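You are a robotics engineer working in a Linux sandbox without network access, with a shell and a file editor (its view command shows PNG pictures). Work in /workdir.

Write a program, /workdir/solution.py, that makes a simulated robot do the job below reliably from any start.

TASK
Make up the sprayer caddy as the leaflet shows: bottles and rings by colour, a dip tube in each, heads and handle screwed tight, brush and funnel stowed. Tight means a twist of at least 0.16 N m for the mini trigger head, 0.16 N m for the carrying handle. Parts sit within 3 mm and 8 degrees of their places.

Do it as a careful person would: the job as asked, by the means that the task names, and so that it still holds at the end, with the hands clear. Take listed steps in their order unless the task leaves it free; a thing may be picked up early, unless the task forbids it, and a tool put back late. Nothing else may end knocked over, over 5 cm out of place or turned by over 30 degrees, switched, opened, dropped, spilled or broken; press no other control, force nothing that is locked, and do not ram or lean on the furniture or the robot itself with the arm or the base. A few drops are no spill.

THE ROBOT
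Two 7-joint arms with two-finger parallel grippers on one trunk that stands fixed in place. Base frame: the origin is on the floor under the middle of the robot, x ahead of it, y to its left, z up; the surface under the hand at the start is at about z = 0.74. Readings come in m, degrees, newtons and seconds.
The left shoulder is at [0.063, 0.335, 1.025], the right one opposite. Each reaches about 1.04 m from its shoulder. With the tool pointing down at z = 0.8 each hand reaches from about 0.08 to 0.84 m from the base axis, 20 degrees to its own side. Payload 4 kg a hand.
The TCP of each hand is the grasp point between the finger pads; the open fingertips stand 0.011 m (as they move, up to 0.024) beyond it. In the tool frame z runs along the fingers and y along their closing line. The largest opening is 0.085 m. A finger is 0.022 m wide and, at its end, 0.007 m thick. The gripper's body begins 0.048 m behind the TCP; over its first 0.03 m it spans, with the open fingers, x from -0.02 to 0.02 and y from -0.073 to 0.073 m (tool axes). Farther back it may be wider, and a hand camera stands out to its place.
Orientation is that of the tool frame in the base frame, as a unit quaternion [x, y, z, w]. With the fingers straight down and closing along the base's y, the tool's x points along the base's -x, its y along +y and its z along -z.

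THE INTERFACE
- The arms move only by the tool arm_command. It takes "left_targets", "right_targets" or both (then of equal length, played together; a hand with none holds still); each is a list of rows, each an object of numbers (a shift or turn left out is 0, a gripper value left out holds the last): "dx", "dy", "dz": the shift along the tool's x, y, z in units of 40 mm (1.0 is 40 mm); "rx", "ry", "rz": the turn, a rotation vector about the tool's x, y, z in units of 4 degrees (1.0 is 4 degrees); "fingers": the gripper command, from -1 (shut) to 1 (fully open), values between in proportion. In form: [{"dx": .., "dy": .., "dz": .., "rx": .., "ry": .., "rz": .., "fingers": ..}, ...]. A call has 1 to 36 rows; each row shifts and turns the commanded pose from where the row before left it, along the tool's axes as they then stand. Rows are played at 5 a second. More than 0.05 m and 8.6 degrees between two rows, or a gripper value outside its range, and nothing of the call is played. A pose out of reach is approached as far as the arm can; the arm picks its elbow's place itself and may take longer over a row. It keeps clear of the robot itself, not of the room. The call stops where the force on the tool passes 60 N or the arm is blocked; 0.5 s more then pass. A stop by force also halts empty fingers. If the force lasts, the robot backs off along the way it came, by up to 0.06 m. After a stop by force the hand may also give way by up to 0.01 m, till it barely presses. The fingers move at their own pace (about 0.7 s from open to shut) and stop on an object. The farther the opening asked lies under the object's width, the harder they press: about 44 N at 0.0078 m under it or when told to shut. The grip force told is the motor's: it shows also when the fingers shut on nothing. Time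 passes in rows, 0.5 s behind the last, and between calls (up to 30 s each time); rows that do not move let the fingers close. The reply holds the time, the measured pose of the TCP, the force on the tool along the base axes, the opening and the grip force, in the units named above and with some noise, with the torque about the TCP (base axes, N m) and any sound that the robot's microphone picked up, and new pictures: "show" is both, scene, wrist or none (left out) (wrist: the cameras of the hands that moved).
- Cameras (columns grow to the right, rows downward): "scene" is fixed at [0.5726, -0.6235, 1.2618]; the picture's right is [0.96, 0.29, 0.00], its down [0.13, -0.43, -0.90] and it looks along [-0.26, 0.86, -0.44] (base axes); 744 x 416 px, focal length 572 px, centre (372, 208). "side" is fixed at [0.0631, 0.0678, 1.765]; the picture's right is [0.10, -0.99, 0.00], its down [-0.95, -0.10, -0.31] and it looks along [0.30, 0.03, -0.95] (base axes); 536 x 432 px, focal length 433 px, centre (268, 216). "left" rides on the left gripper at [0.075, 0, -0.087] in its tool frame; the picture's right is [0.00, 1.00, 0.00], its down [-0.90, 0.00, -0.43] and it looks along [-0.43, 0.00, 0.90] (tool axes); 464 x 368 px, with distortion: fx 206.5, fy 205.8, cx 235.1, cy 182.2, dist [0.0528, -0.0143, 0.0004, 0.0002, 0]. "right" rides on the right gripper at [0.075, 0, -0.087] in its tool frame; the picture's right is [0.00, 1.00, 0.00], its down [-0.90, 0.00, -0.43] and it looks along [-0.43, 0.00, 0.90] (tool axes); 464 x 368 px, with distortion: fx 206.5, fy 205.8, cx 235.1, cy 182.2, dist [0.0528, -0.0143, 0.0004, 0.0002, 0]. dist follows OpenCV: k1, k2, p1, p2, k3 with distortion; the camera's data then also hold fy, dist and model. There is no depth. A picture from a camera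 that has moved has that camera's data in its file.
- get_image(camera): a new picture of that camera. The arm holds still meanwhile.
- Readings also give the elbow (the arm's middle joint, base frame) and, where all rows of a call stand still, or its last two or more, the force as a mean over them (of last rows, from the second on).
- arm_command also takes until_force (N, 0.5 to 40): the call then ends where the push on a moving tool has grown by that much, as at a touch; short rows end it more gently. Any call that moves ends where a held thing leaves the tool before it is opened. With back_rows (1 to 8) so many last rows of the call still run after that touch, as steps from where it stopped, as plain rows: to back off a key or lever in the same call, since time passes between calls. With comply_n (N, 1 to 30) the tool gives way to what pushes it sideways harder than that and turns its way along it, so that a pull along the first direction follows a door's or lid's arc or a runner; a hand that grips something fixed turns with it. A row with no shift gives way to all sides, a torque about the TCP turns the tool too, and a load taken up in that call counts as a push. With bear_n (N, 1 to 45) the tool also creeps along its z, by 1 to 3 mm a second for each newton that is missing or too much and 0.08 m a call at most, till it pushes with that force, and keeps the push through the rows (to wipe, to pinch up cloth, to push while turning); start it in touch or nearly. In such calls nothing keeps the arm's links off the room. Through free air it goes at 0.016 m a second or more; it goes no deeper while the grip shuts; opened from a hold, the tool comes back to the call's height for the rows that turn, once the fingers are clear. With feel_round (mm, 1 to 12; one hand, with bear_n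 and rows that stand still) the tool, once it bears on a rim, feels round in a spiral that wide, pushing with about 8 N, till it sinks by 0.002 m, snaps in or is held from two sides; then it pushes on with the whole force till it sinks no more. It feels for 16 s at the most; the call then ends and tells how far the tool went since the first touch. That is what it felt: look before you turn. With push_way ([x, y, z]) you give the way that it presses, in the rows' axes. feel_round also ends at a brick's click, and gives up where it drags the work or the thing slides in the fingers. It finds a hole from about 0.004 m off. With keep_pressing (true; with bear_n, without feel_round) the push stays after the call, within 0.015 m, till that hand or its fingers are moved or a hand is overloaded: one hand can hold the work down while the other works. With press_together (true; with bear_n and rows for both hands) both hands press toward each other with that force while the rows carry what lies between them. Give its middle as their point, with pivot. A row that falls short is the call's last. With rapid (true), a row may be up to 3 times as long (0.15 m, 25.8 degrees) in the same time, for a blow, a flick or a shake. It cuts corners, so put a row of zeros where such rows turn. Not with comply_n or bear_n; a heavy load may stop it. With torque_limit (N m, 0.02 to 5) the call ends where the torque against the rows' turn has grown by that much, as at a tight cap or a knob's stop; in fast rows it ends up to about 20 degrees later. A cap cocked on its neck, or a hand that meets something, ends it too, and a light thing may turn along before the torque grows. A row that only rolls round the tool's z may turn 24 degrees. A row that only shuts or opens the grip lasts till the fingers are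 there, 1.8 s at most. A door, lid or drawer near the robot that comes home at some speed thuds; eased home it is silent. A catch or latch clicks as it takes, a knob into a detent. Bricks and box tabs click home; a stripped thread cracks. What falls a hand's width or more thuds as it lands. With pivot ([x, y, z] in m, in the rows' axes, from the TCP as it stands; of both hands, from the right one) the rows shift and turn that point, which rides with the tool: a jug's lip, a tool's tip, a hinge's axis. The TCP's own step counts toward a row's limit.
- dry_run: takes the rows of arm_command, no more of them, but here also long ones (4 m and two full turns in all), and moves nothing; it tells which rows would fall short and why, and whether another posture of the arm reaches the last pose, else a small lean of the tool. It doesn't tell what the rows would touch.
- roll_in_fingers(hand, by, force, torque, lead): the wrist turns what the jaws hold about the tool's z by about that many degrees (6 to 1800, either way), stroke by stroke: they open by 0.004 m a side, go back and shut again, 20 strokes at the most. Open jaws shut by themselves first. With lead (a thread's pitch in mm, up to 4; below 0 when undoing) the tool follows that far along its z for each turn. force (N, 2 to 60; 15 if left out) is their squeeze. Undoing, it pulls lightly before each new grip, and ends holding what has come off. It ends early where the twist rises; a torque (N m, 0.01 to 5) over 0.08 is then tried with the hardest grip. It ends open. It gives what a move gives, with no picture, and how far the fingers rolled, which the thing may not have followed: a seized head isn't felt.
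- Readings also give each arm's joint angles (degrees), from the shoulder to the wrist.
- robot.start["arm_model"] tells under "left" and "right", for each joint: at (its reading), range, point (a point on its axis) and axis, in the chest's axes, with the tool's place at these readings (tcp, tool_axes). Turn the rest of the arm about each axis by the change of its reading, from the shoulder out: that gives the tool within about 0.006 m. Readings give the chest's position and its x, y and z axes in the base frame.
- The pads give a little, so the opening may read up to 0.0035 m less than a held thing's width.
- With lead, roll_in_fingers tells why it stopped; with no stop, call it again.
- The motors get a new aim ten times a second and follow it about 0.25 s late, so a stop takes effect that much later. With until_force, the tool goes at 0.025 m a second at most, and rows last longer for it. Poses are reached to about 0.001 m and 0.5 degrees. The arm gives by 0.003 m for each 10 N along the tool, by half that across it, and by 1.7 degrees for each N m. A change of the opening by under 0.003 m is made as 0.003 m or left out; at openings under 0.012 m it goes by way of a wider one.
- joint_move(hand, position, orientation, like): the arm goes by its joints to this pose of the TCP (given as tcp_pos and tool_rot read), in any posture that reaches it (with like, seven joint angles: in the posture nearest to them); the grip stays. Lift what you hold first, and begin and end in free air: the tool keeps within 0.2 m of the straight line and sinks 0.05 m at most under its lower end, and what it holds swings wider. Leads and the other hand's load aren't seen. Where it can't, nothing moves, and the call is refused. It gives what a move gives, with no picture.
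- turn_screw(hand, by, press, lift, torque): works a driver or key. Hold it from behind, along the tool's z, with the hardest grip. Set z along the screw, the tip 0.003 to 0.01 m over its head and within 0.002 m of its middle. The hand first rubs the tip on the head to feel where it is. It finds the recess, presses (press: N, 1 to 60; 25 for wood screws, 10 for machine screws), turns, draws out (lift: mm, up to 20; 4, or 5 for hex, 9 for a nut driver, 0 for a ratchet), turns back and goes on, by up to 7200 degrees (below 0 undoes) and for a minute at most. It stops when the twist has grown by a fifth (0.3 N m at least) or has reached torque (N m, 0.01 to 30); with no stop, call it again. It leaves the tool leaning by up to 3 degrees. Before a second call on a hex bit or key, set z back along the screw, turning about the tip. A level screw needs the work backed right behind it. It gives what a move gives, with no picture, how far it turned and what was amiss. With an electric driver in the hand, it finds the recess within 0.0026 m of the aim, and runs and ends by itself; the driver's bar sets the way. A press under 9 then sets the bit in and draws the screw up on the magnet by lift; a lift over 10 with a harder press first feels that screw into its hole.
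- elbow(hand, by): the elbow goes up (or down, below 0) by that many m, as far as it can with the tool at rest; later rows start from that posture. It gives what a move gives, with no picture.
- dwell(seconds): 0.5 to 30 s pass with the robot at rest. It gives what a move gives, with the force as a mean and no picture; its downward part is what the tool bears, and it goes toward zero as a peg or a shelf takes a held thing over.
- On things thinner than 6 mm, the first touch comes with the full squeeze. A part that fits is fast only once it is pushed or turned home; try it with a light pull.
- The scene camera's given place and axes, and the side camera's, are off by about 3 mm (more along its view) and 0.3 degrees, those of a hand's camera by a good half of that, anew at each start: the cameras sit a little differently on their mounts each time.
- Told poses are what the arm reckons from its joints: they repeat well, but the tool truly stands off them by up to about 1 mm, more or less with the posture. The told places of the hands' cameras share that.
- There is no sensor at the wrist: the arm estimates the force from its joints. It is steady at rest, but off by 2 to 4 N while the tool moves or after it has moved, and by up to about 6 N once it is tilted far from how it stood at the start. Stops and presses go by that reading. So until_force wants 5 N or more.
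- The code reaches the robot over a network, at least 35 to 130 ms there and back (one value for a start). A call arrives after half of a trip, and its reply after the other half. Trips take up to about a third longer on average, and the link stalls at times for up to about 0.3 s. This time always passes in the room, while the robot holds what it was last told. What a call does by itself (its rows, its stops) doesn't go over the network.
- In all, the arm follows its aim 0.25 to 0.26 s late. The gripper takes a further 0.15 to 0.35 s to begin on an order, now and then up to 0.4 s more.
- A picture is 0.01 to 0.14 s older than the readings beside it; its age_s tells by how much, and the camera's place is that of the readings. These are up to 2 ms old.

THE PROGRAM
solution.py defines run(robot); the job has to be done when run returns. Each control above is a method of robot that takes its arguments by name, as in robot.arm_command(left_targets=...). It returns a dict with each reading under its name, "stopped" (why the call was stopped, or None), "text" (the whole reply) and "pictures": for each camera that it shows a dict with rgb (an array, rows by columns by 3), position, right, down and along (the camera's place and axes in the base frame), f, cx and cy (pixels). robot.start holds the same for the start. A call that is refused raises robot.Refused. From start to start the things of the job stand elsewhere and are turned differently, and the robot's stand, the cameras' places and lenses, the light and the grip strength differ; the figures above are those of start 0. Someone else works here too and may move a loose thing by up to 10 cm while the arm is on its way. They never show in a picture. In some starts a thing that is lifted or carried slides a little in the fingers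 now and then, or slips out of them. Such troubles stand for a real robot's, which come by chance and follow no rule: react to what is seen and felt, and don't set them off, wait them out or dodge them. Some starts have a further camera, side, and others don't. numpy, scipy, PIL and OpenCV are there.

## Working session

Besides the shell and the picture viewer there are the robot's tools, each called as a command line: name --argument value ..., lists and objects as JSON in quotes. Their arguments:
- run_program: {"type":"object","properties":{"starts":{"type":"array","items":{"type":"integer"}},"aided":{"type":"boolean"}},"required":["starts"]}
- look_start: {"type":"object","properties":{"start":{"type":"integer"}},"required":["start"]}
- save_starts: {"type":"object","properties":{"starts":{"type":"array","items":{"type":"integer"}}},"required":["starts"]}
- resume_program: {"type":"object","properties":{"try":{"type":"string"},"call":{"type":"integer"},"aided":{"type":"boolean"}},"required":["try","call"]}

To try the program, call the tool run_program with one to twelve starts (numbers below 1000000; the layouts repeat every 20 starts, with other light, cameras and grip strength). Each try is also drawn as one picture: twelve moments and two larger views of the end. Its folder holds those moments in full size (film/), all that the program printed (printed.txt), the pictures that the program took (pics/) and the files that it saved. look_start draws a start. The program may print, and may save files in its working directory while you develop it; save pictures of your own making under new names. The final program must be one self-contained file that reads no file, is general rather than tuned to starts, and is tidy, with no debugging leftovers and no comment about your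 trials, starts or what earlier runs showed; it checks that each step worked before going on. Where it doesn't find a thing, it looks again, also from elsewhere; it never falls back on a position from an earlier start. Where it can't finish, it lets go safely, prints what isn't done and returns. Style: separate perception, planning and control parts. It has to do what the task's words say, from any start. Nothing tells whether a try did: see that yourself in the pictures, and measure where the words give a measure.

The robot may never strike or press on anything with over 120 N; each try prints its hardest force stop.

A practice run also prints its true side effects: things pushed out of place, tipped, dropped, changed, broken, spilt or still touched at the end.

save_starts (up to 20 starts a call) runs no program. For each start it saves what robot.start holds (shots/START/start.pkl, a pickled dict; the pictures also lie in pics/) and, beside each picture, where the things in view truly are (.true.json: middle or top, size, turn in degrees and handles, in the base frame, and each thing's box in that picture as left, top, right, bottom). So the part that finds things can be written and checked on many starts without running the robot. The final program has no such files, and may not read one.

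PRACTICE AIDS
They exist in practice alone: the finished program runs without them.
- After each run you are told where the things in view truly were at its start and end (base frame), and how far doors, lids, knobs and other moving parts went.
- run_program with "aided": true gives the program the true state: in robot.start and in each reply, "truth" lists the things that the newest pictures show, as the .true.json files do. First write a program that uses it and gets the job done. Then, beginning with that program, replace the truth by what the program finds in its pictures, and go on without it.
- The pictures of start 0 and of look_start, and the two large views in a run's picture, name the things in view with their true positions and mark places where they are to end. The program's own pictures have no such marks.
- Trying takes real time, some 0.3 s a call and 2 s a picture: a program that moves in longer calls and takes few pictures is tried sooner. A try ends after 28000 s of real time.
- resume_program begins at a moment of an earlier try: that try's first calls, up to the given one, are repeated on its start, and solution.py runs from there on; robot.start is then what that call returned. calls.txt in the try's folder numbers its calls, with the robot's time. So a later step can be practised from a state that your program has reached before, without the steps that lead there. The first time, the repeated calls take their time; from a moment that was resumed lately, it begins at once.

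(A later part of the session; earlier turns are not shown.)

```bash
cd /workdir && ls -la src dev && wc -l src/*.py && cat src/a_geometry.py src/b1_solids.py
```

```text
dev:
total 116
drwxr-xr-x 2 agent agent 4096 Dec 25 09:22 .
drwxr-xr-x 9 agent agent 4096 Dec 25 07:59 ..
-rw-r--r-- 1 agent agent  687 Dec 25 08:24 crop.py
-rw-r--r-- 1 agent agent 3538 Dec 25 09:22 dv.py
-rw-r--r-- 1 agent agent  873 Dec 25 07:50 mont.py
-rw-r--r-- 1 agent agent 2972 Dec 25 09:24 o1.txt
-rw-r--r-- 1 agent agent 2515 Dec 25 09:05 pfit.py
-rw-r--r-- 1 agent agent 1023 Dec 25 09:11 pgrip.py
-rw-r--r-- 1 agent agent 4342 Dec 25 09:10 pshapes.py
-rw-r--r-- 1 agent agent  715 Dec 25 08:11 r1.py
-rw-r--r-- 1 agent agent  765 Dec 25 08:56 r2.py
-rw-r--r-- 1 agent agent 1008 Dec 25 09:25 t0.py
-rw-r--r-- 1 agent agent 1208 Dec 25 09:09 t1.py
-rw-r--r-- 1 agent agent 1664 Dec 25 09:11 t2.py
-rw-r--r-- 1 agent agent 1675 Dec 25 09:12 t3.py
-rw-r--r-- 1 agent agent 1465 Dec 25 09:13 t4.py
-rw-r--r-- 1 agent agent  704 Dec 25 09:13 t5.py
-rw-r--r-- 1 agent agent 1107 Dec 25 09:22 t6.py
-rw-r--r-- 1 agent agent 1570 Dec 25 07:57 tri.py
-rw-r--r-- 1 agent agent  917 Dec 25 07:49 x1.py
-rw-r--r-- 1 agent agent 1486 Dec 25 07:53 x2.py
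-rw-r--r-- 1 agent agent 2741 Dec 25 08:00 x3.py
-rw-r--r-- 1 agent agent 2617 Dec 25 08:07 x4.py
-rw-r--r-- 1 agent agent 2518 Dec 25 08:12 x5.py
-rw-r--r-- 1 agent agent  499 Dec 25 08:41 x6.py
-rw-r--r-- 1 agent agent 1695 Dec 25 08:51 x7.py
-rw-r--r-- 1 agent agent 6261 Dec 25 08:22 xlib.py

src:
total 64
drwxr-xr-x 2 agent agent  4096 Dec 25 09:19 .
drwxr-xr-x 9 agent agent  4096 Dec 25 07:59 ..
-rw-r--r-- 1 agent agent  2574 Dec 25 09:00 a_geometry.py
-rw-r--r-- 1 agent agent  8121 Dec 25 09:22 b1_solids.py
-rw-r--r-- 1 agent agent  8110 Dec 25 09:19 b2_parts.py
-rw-r--r-- 1 agent agent 15170 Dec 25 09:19 c1_vision.py
-rw-r--r-- 1 agent agent 12231 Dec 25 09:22 c2_find.py
-rw-r--r-- 1 agent agent  5085 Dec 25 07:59 d_arm.py
   97 src/a_geometry.py
  168 src/b1_solids.py
  167 src/b2_parts.py
  284 src/c1_vision.py
  248 src/c2_find.py
   97 src/d_arm.py
 1061 total
"""Makes up the sprayer caddy: bottles, rings, dip tubes, trigger heads, handle, brush and funnel.

The file has these parts: geometry, part models, perception, planning, control and the job itself.
Lengths are in metres and angles in degrees, unless a name or a comment says otherwise.
"""
import itertools
from dataclasses import dataclass, field
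from functools import cached_property, lru_cache

import cv2
import numpy as np
from scipy.spatial import ConvexHull, cKDTree
from scipy.spatial.transform import Rotation

# ======================================================================================
# Geometry
# ======================================================================================

MM = 0.001
X, Y, Z = np.eye(3)
DOWN = np.diag([-1.0, 1.0, -1.0])      # fingers straight down, closing along the base's y


def unit(v):
    v = np.asarray(v, float)
    return v / np.maximum(np.linalg.norm(v, axis=-1, keepdims=True), 1e-12)


def turn(axis, degrees):
    return Rotation.from_rotvec(unit(axis) * np.radians(degrees)).as_matrix()


def pose(position=(0, 0, 0), rotation=np.eye(3)):
    T = np.eye(4)
    T[:3, :3], T[:3, 3] = rotation, position
    return T


def invert(T):
    return pose(-T[:3, :3].T @ T[:3, 3], T[:3, :3].T)


def carry(T, points):
    return np.asarray(points) @ T[:3, :3].T + T[:3, 3]


def shifted(T, shift):
    return pose(T[:3, 3] + shift, T[:3, :3])


def turned(T, axis, degrees, centre):
    R = turn(axis, degrees)
    return pose(centre + R @ (T[:3, 3] - centre), R @ T[:3, :3])


def rotation_vector(R):
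    return Rotation.from_matrix(R).as_rotvec()


def angle_between(a, b):
    return np.degrees(np.arccos(np.clip(np.sum(unit(a) * unit(b), axis=-1), -1, 1)))


def turn_between(A, B):
    return np.degrees(np.linalg.norm(rotation_vector(A[:3, :3].T @ B[:3, :3])))


def gap(A, B):
    return np.linalg.norm(A[:3, 3] - B[:3, 3])


def heading(v):
    return np.degrees(np.arctan2(v[1], v[0]))


def wrap(degrees, period=360):
    return (degrees + period / 2) % period - period / 2


def swing(a, b):
    """The shortest rotation that takes direction a to direction b."""
    axis = np.cross(a, b)
    if np.linalg.norm(axis) < 1e-9:
        axis = np.cross(a, X if abs(unit(a)[0]) < 0.9 else Y)
    return turn(axis, angle_between(a, b))


def orthonormal(R):
    u, _, vt = np.linalg.svd(R)
    return u @ vt


def blend(A, B, share):
    spin = Rotation.from_rotvec(share * rotation_vector(A[:3, :3].T @ B[:3, :3])).as_matrix()
    return pose(A[:3, 3] + share * (B[:3, 3] - A[:3, 3]), A[:3, :3] @ spin)


# ======================================================================================
# Part models: every thing is a union of convex solids, each with a tone (its look)
# ======================================================================================

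def box(xs, ys, zs):
    return np.array(list(itertools.product(xs, ys, zs)), float)


def lathe(*profile, sides=24):
    """Circles (radius, height) round the z axis."""
    angles = (np.arange(sides) + 0.5) * 2 * np.pi / sides
    return np.vstack([np.c_[1.004 * r * np.cos(angles), 1.004 * r * np.sin(angles), np.full(sides, z)]
                      for r, z in profile])


def slab(half_x, half_y, corner, *heights):
    """Rectangles with round corners."""
    angles = np.radians(np.linspace(0, 90, 4))
    quarter = np.c_[half_x - corner + corner * np.cos(angles), half_y - corner + corner * np.sin(angles)]
    return np.array([(sx * x, sy * y, z) for x, y in quarter for sx in (-1, 1) for sy in (-1, 1) for z in heights])


def mirrored(*corners):
    """Corners (x, y, z) together with their images at -y."""
    return np.vstack([corners, np.array(corners) * [1, -1, 1]])


def rounded(points, radius):
    """The solid that a ball sweeps while its centre stays within the points."""
    ball = unit([v for v in itertools.product((-1, 0, 1), repeat=3) if any(v)])
    return (np.asarray(points, float)[:, None] + radius * ball).reshape(-1, 3)


def spread_directions(count):
    z = 1 - (2 * np.arange(count) + 1) / count
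    angles = np.arange(count) * np.pi * (3 - np.sqrt(5))
    return np.c_[np.sqrt(1 - z * z) * np.cos(angles), np.sqrt(1 - z * z) * np.sin(angles), z]


class Solid:
    """The convex hull of points given in millimetres."""

    def __init__(self, points, tone=None):
        self.hull = ConvexHull(np.asarray(points, float) * MM)
        self.tone = tone
        self.corners = self.hull.points[self.hull.vertices]
        _, first = np.unique(np.round(self.hull.equations, 5) + 0.0, axis=0, return_index=True)
        self.planes = self.hull.equations[first]

    def edges(self):
        """Rows of: both ends and the normals of both faces."""
        hull = self.hull
        face, side = np.nonzero(hull.neighbors > np.arange(len(hull.neighbors))[:, None])
        ends = [hull.points[hull.simplices[face, (side + k) % 3]] for k in (1, 2)]
        normals = [hull.equations[face, :3], hull.equations[hull.neighbors[face, side], :3]]
        return np.stack(ends + normals, axis=1)[angle_between(*normals) > 0.5]

    def scatter(self, spacing):
        """Evenly spread surface points, their normals and the area that each stands for."""
        triangles = self.hull.points[self.hull.simplices]
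        areas = np.linalg.norm(np.cross(*(triangles[:, 1:] - triangles[:, :1]).transpose(1, 0, 2)), axis=1) / 2
        count = max(12, int(areas.sum() / spacing ** 2))
        random = np.random.default_rng(0)
        faces = random.choice(len(areas), 12 * count, p=areas / areas.sum())
        points = np.einsum("nk,nkj->nj", random.dirichlet(np.ones(3), len(faces)), triangles[faces])
        chosen, nearest = [], np.ones(len(points))
        for _ in range(count):
            chosen.append(np.argmax(nearest))
            nearest = np.minimum(nearest, np.linalg.norm(points - points[chosen[-1]], axis=1))
        return points[chosen], self.hull.equations[faces[chosen], :3], np.full(count, areas.sum() / count)


class Shape:
    """Solids in one frame. Marks are skins and openings that are seen but do not count as matter."""

    SIGHTS = spread_directions(160)

    def __init__(self, solids, marks=(), spacing=5.0):
        self.solids, self.faces, self.spacing = list(solids), list(solids) + list(marks), spacing * MM
        self.corners = np.vstack([solid.corners for solid in self.solids])
        self.low, self.high = self.corners.min(axis=0), self.corners.max(axis=0)
        self.centre = (self.low + self.high) / 2
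        self.radius = np.linalg.norm(self.corners - self.centre, axis=1).max()
        self.planes = np.vstack([solid.planes for solid in self.solids])
        self.firsts = np.cumsum([0] + [len(solid.planes) for solid in self.solids[:-1]])

    def distance(self, points):
        """A lower bound of the distance to the shape; negative inside."""
        heights = points @ self.planes[:, :3].T + self.planes[:, 3]
        return np.maximum.reduceat(heights, self.firsts, axis=1).min(axis=1)

    def hides(self, eyes, points, slack=0.35 * MM):
        """Whether the shape, made thinner by the slack, lies between the eyes and the points."""
        at_point = points @ self.planes[:, :3].T + self.planes[:, 3] + slack
        at_eye = np.atleast_2d(eyes) @ self.planes[:, :3].T + self.planes[:, 3] + slack
        with np.errstate(divide="ignore", invalid="ignore"):
            crossing = at_eye / (at_eye - at_point)
        enter = np.where(at_eye > 0, np.where(at_point > 0, 2.0, crossing), 0.0)
        leave = np.where((at_eye <= 0) & (at_point > 0), crossing, 1.0)
        return (np.maximum.reduceat(enter, self.firsts, axis=1)
                < np.minimum.reduceat(leave, self.firsts, axis=1)).any(axis=1)

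    @cached_property
    def edges(self):
        """All edges, the face that each belongs to and whether it is a sharp one."""
        lists = [face.edges() for face in self.faces]
        edges = np.vstack(lists)
        owners = np.repeat(np.arange(len(lists)), [len(rows) for rows in lists])
        return edges, owners, angle_between(edges[:, 2], edges[:, 3]) > 55

    @cached_property
    def skin(self):
        """For each tone: points, and the area that each shows to each direction of sight.

        Points with a negative area lie just outside the outline, where the tone should have ended.
        """
        surfaces = {}
        for face in self.faces:
            points, normals, areas = face.scatter(self.spacing)
            keep = np.full(len(points), face.tone is not None)
            for other in self.faces:
                if other is not face:
                    keep &= (points @ other.planes[:, :3].T + other.planes[:, 3]).max(axis=1) > 1e-6
            if keep.any():
                surfaces.setdefault(face.tone, []).append(np.c_[points, normals, areas][keep])
        skin = {}
        for tone, rows in surfaces.items():
            rows = np.vstack(rows)
            count = min(len(rows), int(20 + 100 / len(surfaces)))
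            rows = rows[np.searchsorted(np.cumsum(rows[:, 6]), (np.arange(count) + 0.5) * rows[:, 6].sum() / count)]
            points, normals = rows[:, :3], rows[:, 3:6]
            shown = np.array([np.maximum(normals @ sight, 0) * ~self.hides(points + sight, points) for sight in self.SIGHTS])
            halo = points[::2] + normals[::2] * (1.5 * MM + 0.08 * self.radius)
            beside = np.array([~self.hides(halo + sight, halo - sight, -1 * MM) for sight in self.SIGHTS])
            beside = beside * (shown.sum(axis=1) / (beside.sum(axis=1) + 3))[:, None]
            used = beside.any(axis=0)
            skin[tone] = np.vstack([points, halo[used]]), np.hstack([shown, -beside[:, used]]) / shown.sum(axis=1).max()
        return skin

    @cached_property
    def probes(self):
        """Surface points, dense enough to stand for the shape when it is checked against others."""
        points = np.vstack([self.corners] + [solid.scatter(self.spacing)[0] for solid in self.solids])
        points = points[self.distance(points) > -0.2 * MM]
        return points[np.unique(np.round(points / (0.6 * self.spacing)), axis=0, return_index=True)[1]]


@dataclass(eq=False)
class Thing:
    """A shape at a pose: in the base frame or, while a hand holds it, in that hand's tool frame."""
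    kind: str
    shape: Shape
    pose: np.ndarray
    colour: str = None
    hand: str = None

    @property
    def centre(self):
        return carry(self.pose, self.shape.centre)

    @property
    def name(self):
        return f"{self.colour} {self.kind}" if self.colour else self.kind

    def at(self, new_pose, hand=None):
        return Thing(self.kind, self.shape, new_pose, self.colour, hand)
```

```bash
cd /workdir && cat src/b2_parts.py src/d_arm.py
```

```text
POCKETS = dict(green=(50, -50), yellow=(-50, -50), red=(50, 50), blue=(-50, 50))     # in the caddy, mm
BRUSH_HOLE, FUNNEL_HOLE = (0, 66), (0, -64)
PEGS = (-94.5, -31.5, 31.5, 94.5)                                                     # along the peg board, mm
RACK_PLACES = dict(funnel=[(0, 0, 8)], brush=[(50, 0, 8)], tube=[(x, 0, 10) for x in (90, 126, 162, 198)])


def disc(radius, height, tone=None, at=(0, 0)):
    return Solid(lathe((radius, height - 0.1), (radius, height + 0.1)) + [*at, 0], tone)


def caddy_shape(_):
    top = (34.8, 35.0)
    marks = [disc(6.4, 34.9, "dark", BRUSH_HOLE), disc(5, 34.9, "dark", FUNNEL_HOLE)]
    for colour, (x, y) in POCKETS.items():
        marks += [Solid(box((x - 21.7, x + 21.7), (y - 21.7, y + 21.7), top), "dark"),
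                  Solid(box(np.sign(x) * np.array([75, 84.1]), (y - 20, y + 20), top), colour),
                  Solid(box((x - 20, x + 20), np.sign(y) * np.array([75, 84.1]), top), colour)]
    return Shape([Solid(slab(88, 88, 12, 0, 34.9)), Solid(lathe((3.8, 35), (3.8, 50), sides=12))], marks, 9)


def bottle_shape(colour):
    body = np.vstack([slab(19.5, 19.5, 4.5, 0), slab(21, 21, 5, 1.5, 72), lathe((15.3, 77.6))])
    return Shape([Solid(body, "white"), Solid(lathe((9.7, 77.6), (9.7, 101)), "white")],
                 [Solid(slab(21.15, 21.15, 5, 35, 66), colour), disc(7.5, 101)], 8)


def ring_shape(colour):
    return Shape([Solid(lathe((16.5, 0), (16.5, 9), sides=32), colour)], [disc(10.5, 0), disc(10.5, 9)], 3.5)


def tube_shape(_):
    return Shape([Solid(lathe((6, 86), (5.8, 97), (5, 98)), "white"), Solid(lathe((10, 84.6), (10, 86)), "white"),
                  Solid(lathe((5.4, 66), (6.2, 72), (6.2, 84.6)), "white"),
                  Solid(lathe((2.1, 10), (2.1, 66), sides=12), "white"),
                  Solid(lathe((2.8, 0), (4.3, 3), (4.3, 10), sides=16), "blue")], spacing=3.5)


def brush_shape(_):
    return Shape([Solid(lathe((5.9, 0), (5.9, 64)), "teal"), Solid(lathe((7.5, 64), (7.5, 100)))],
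                 [disc(7.3, 100, "white")], 4.5)


def funnel_shape(_):
    return Shape([Solid(lathe((4.2, 0), (4.3, 32.4), sides=16), "orange"),
                  Solid(lathe((4.3, 32.4), (22, 54.7), (22, 64), sides=32), "orange")], [disc(20.6, 64, "orange")])


def head_shape(_):
    """The collar's opening is at the origin; the nozzle points along x."""
    body = mirrored((-10.4, 6.5, 28.6), (-12.3, 6.5, 36.8), (-5.3, 6.5, 43.1), (24.5, 6.1, 41.5), (24.5, 6.1, 36.4),
                    (11.5, 6.5, 30))
    nozzle = lathe((5.2, 25), (5.2, 33.5), (4.2, 34.5), sides=16)[:, ::-1] + [0, 0, 38.6]
    trigger = mirrored((17.7, 4.6, 28.2), (24.1, 4.6, 31.5), (30, 4.6, 9.3), (26.4, 4.6, 9.3))
    return Shape([Solid(lathe((13.5, 0), (13.5, 13)), "white"), Solid(lathe((12.1, 13), (12.1, 25.5)), "white"),
                  Solid(rounded(body, 2.7), "white"), Solid(nozzle, "black"), Solid(trigger, "black")],
                 [disc(10.5, 0)], 4.5)


def handle_shape(_):
    """The foot is at the origin; the bar lies along x."""
    return Shape([Solid(lathe((19, 0), (19, 5), sides=32), "black"), Solid(lathe((9.5, 5), (7, 30)), "black"),
                  Solid(lathe((7, 30), (7, 134)), "black"),
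                  Solid(rounded(box((-27.8, 27.8), (-3.9, 3.9), (137, 145.8)), 4.2), "black")], [disc(4.5, 0)], 6)


def rack_shape(_):
    wide = (-25, 25)
    blocks = [box((-26.5, 222), (-35, 35), (0, 8)), box((-26.5, 69.5), wide, (8, 30.5)),
              box((69.5, 222), wide, (85, 94.6)), box((69.5, 77), wide, (8, 85)), box((214.5, 222), wide, (8, 85))]
    return Shape([Solid(block, "wood") for block in blocks], spacing=14)


def board_shape(_):
    pegs = [Solid(lathe((8.7, 10), (8.7, 20), sides=16) + [x, 0, 0], "wood") for x in PEGS]
    return Shape([Solid(box((-119.5, 119.5), (-25, 25), (0, 10)), "wood")] + pegs, spacing=10)


def leaflet_shape(_):
    """The middle of the lower edge is at the origin; the card leans back along x."""
    def patch(corners, proud, tone):
        flat = np.array([(depth, across, up) for across, up in corners for depth in (-proud, 2)], float)
        return Solid(flat @ turn(Y, 27).T + [0, 0, 2], tone)

    prints = [[(-94, 12), (-163, 12), (-163, 81), (-94, 81)], [(39, 28), (18, 84), (-8, 86), (-33, 50), (-12, 12)],
              [(169, 205), (143, 244), (88, 231), (114, 186)]]
    return Shape([patch(itertools.product((-200, 200), (0, 298)), 0, "pale")],
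                 [patch(corners, 0.2, "dark") for corners in prints], 20)


@dataclass(frozen=True)
class Kind:
    build: callable
    turns: int          # how many turns about its z axis leave it looking the same; 0 for a round thing
    ups: tuple          # its own directions that point up in the ways it comes to rest


KINDS = dict(
    caddy=Kind(caddy_shape, 1, (Z,)),
    rack=Kind(rack_shape, 1, (Z,)),
    board=Kind(board_shape, 2, (Z,)),
    leaflet=Kind(leaflet_shape, 1, (Z,)),
    bottle=Kind(bottle_shape, 4, (Z, X)),
    ring=Kind(ring_shape, 0, (Z,)),
    tube=Kind(tube_shape, 0, (unit([1, 0, 0.07]),)),
    brush=Kind(brush_shape, 0, (unit([1, 0, 0.025]), Z, -Z)),
    funnel=Kind(funnel_shape, 0, (Z, unit([1, 0, 0.32]), -Z)),
    handle=Kind(handle_shape, 2, (unit([0, 1, -0.08]), Z)),
    head=Kind(head_shape, 1, (Z, *spread_directions(28))))


@lru_cache(maxsize=None)
def shape_of(kind, colour=None):
    return KINDS[kind].build(colour)


def make(kind, place, colour=None):
    return Thing(kind, shape_of(kind, colour), place, colour)


# The hand, in its tool frame.

WIDEST = 0.085
CAMERA = pose([0.075, 0, -0.0874], turn(Y, -25.45) @ turn(Z, 90))


def fingertip(opening):
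    """How far the fingertips stand beyond the TCP; they swing forward as the fingers close."""
    return np.sqrt(0.0575 ** 2 - (opening / 2 - 0.0057) ** 2) - 0.033


@lru_cache(maxsize=8)
def pads_shape(opening):
    """The finger ends as the hand's own camera sees them."""
    tip, inner = fingertip(opening) / MM, opening / MM / 2 + 0.8
    arc = [(6.2 + 5.2 * np.cos(a), tip - 5.2 + 5.2 * np.sin(a)) for a in np.radians([0, 30, 60, 90])]
    outline = [(side * x, z) for side in (1, -1) for x, z in [(11.4, tip - 37.8)] + arc]
    rubber, plate = (np.array([(x, inner + y, z) for x, z in outline for y in ys]) for ys in ((0, 0.9), (0.9, 6)))
    back = np.array([(x, inner + y, tip - z) for x in (-8.2, 8.2) for y, z in ((6, 7), (12.1, 11), (12.1, 37.8), (6, 37.8))])
    return Shape([Solid(points * [1, side, 1], tone) for side in (1, -1)
                  for points, tone in ((rubber, "dark"), (plate, None), (back, "dark"))])


@lru_cache(maxsize=24)
def hand_shape(opening, whole=True):
    """Fingers, links and palm; the whole hand also has the camera, its fittings and the wrist."""
    tip, inner = fingertip(opening) / MM, opening / MM / 2
    crank = 0.8 * (1 - opening / WIDEST)
    knee = (30.6 + 31.5 * np.cos(crank) + 4.1 * np.sin(crank), -83.5 + 31.5 * np.sin(crank) - 4.1 * np.cos(crank))

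    def link(start, end, radius, half):
        return np.vstack([lathe((radius, -half), (radius, half), sides=8)[:, [2, 0, 1]] + [0, *joint]
                          for joint in (start, end)])

    knuckle, heel = (inner + 8, tip - 44.5), (inner + 25.5, tip - 51)
    finger = [box((-11, 11), (inner, inner + 7.2), (tip - 37.5, tip)),
              np.vstack([box((-8, 8), [inner + 7.2], (tip - 44, tip - 6.5)), box((-8, 8), [inner + 13], (tip - 44, tip - 11))]),
              link(knuckle, heel, 7, 13.5), link(heel, knee, 7, 7), link((30.6, -83.5), knee, 8, 8),
              link((13.2, -77.5), knuckle, 6, 19.5)]
    blocks = [points * [1, side, 1] for points in finger for side in (1, -1)]
    blocks.append(np.vstack([box((-18, 18), (-20, 20), [-48]), box((-30, 30), (-42, 42), (-75, -100))]))
    if whole:
        blocks += [lathe((41, -100), (47, -160), (47, -290), sides=12), box((-57, -30), (-16, 16), (-83, -127)),
                   mirrored((66, 14, -92), (84, 14, -83), (98, 14, -110), (81, 14, -121), (40, 8, -125)),
                   box((40, 92), (-46, 46), (-150, -185))]
    return Shape([Solid(points, "black") for points in blocks])


# ======================================================================================
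# Planning: the arms
# ======================================================================================

class Arm:
    """Kinematics of one arm. Joint angles are in degrees; all methods take batches."""

    # Working range of the joints: elbow up and wrist unflipped, so that postures connect smoothly.
    LOW = np.array([-150.0, -40.0, -100.0, 14.0, -155.0, 14.0, -166.0])
    HIGH = np.array([150.0, 95.0, 100.0, 138.0, 155.0, 110.0, 166.0])

    def __init__(self, model, start):
        chest = pose(start["chest position"], np.array(start["chest axes"]).T)
        self.zero = np.array(model["at"])
        self.points = carry(chest, model["point"])
        self.axes = unit(np.array(model["axis"]) @ chest[:3, :3].T)
        self.tool = chest @ pose(model["tcp"], orthonormal(np.array(model["tool_axes"]).T))
        self.skews = np.array([np.cross(np.eye(3), axis) for axis in self.axes])
        self.shoulder = self.points[1]
        self.upper_arm = np.linalg.norm(self.points[3] - self.points[1])
        self.forearm = np.linalg.norm(self.points[5] - self.points[3])
        self.wrist_to_tcp = np.linalg.norm(self.tool[:3, 3] - self.points[5])

    def forward(self, q):
        """Tool poses, joint points and joint axes."""
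        angles = np.radians(np.atleast_2d(q) - self.zero)
        n = len(angles)
        R, t = np.tile(np.eye(3), (n, 1, 1)), np.zeros((n, 3))
        points, axes = np.empty((n, 7, 3)), np.empty((n, 7, 3))
        sin, cos = np.sin(angles)[..., None, None], np.cos(angles)[..., None, None]
        for j, skew in enumerate(self.skews):
            points[:, j], axes[:, j] = R @ self.points[j] + t, R @ self.axes[j]
            R = R @ (np.eye(3) + sin[:, j] * skew + (1 - cos[:, j]) * (skew @ skew))
            t = points[:, j] - R @ self.points[j]
        T = np.tile(np.eye(4), (n, 1, 1))
        T[:, :3, :3], T[:, :3, 3] = R @ self.tool[:3, :3], R @ self.tool[:3, 3] + t
        return T, points, axes

    def _linearise(self, q, goals):
        T, points, axes = self.forward(q)
        spin = Rotation.from_matrix(goals[:, :3, :3] @ T[:, :3, :3].transpose(0, 2, 1)).as_rotvec()
        error = np.hstack([goals[:, :3, 3] - T[:, :3, 3], 0.3 * spin])
        J = np.concatenate([np.cross(axes, T[:, None, :3, 3] - points), 0.3 * axes], axis=2)
        inverse = J @ np.linalg.inv(J.transpose(0, 2, 1) @ J + 1e-4 * np.eye(6))
        return error, J, inverse

    def _first_guess(self, goals):
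        wrist = goals[:, :3, 3] - self.wrist_to_tcp * goals[:, :3, 2] - self.shoulder
        a, b = self.upper_arm, self.forearm
        span = np.clip(np.linalg.norm(wrist, axis=1), 0.2, 0.995 * (a + b))
        q = np.zeros((len(goals), 7))
        q[:, 0] = np.sign(self.axes[0, 2]) * np.degrees(np.arctan2(wrist[:, 1], wrist[:, 0]))
        q[:, 1] = angle_between(wrist, Z) - np.degrees(np.arccos((a * a + span ** 2 - b * b) / (2 * a * span)))
        q[:, 3] = 180 - np.degrees(np.arccos((a * a + b * b - span ** 2) / (2 * a * b)))
        q[:, 5] = 60
        for joint, column in ((4, 2), (5, 2), (6, 0)):
            T, _, axes = self.forward(q)
            axis, have, want = axes[:, joint], T[:, :3, column], goals[:, :3, column]
            along = np.sum(have * axis, 1) * np.sum(want * axis, 1)
            q[:, joint] += np.degrees(np.arctan2(np.sum(np.cross(have, want) * axis, 1),
                                                 np.sum(have * want, 1) - along))
        return q

    def solve(self, goals):
        """A relaxed posture for each goal and its margin to the working range (negative: out of reach)."""
        goals = np.asarray(goals).reshape(-1, 4, 4)
        q = self._first_guess(goals)
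        for step in range(16):
            error, J, inverse = self._linearise(q, goals)
            relax = np.zeros_like(q)
            if step < 13:
                relax[:, 2] = -0.15 * q[:, 2]
                relax += 1.2 * (np.maximum(self.LOW + 20 - q, 0) - np.maximum(q - self.HIGH + 20, 0))
                relax[:, 6] = 0
                relax = np.radians(np.clip(relax, -20, 20))
            wanted = error - np.einsum("nji,nj->ni", J, relax)
            q = q + np.clip(np.degrees(relax + np.einsum("nji,ni->nj", inverse, wanted)), -25, 25)
        q = wrap(q)
        missed = np.linalg.norm(self._linearise(q, goals)[0], axis=1) > 1 * MM
        return q, np.where(missed, -99.0, self.margin(q))

    def follow(self, q, path):
        """The postures that least joint motion gives along a path of tool poses; None if it falls short."""
        postures, q = [], np.array([q], float)
        for goal in path:
            for _ in range(3):
                error, _, inverse = self._linearise(q, goal[None])
                q = q + np.degrees(inverse[0] @ error[0])
            if np.linalg.norm(error) > 4 * MM:
                return None
            postures.append(q[0])
        return np.array(postures)

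    def margin(self, q):
        return np.minimum(q - self.LOW, self.HIGH - q).min(axis=-1)
```

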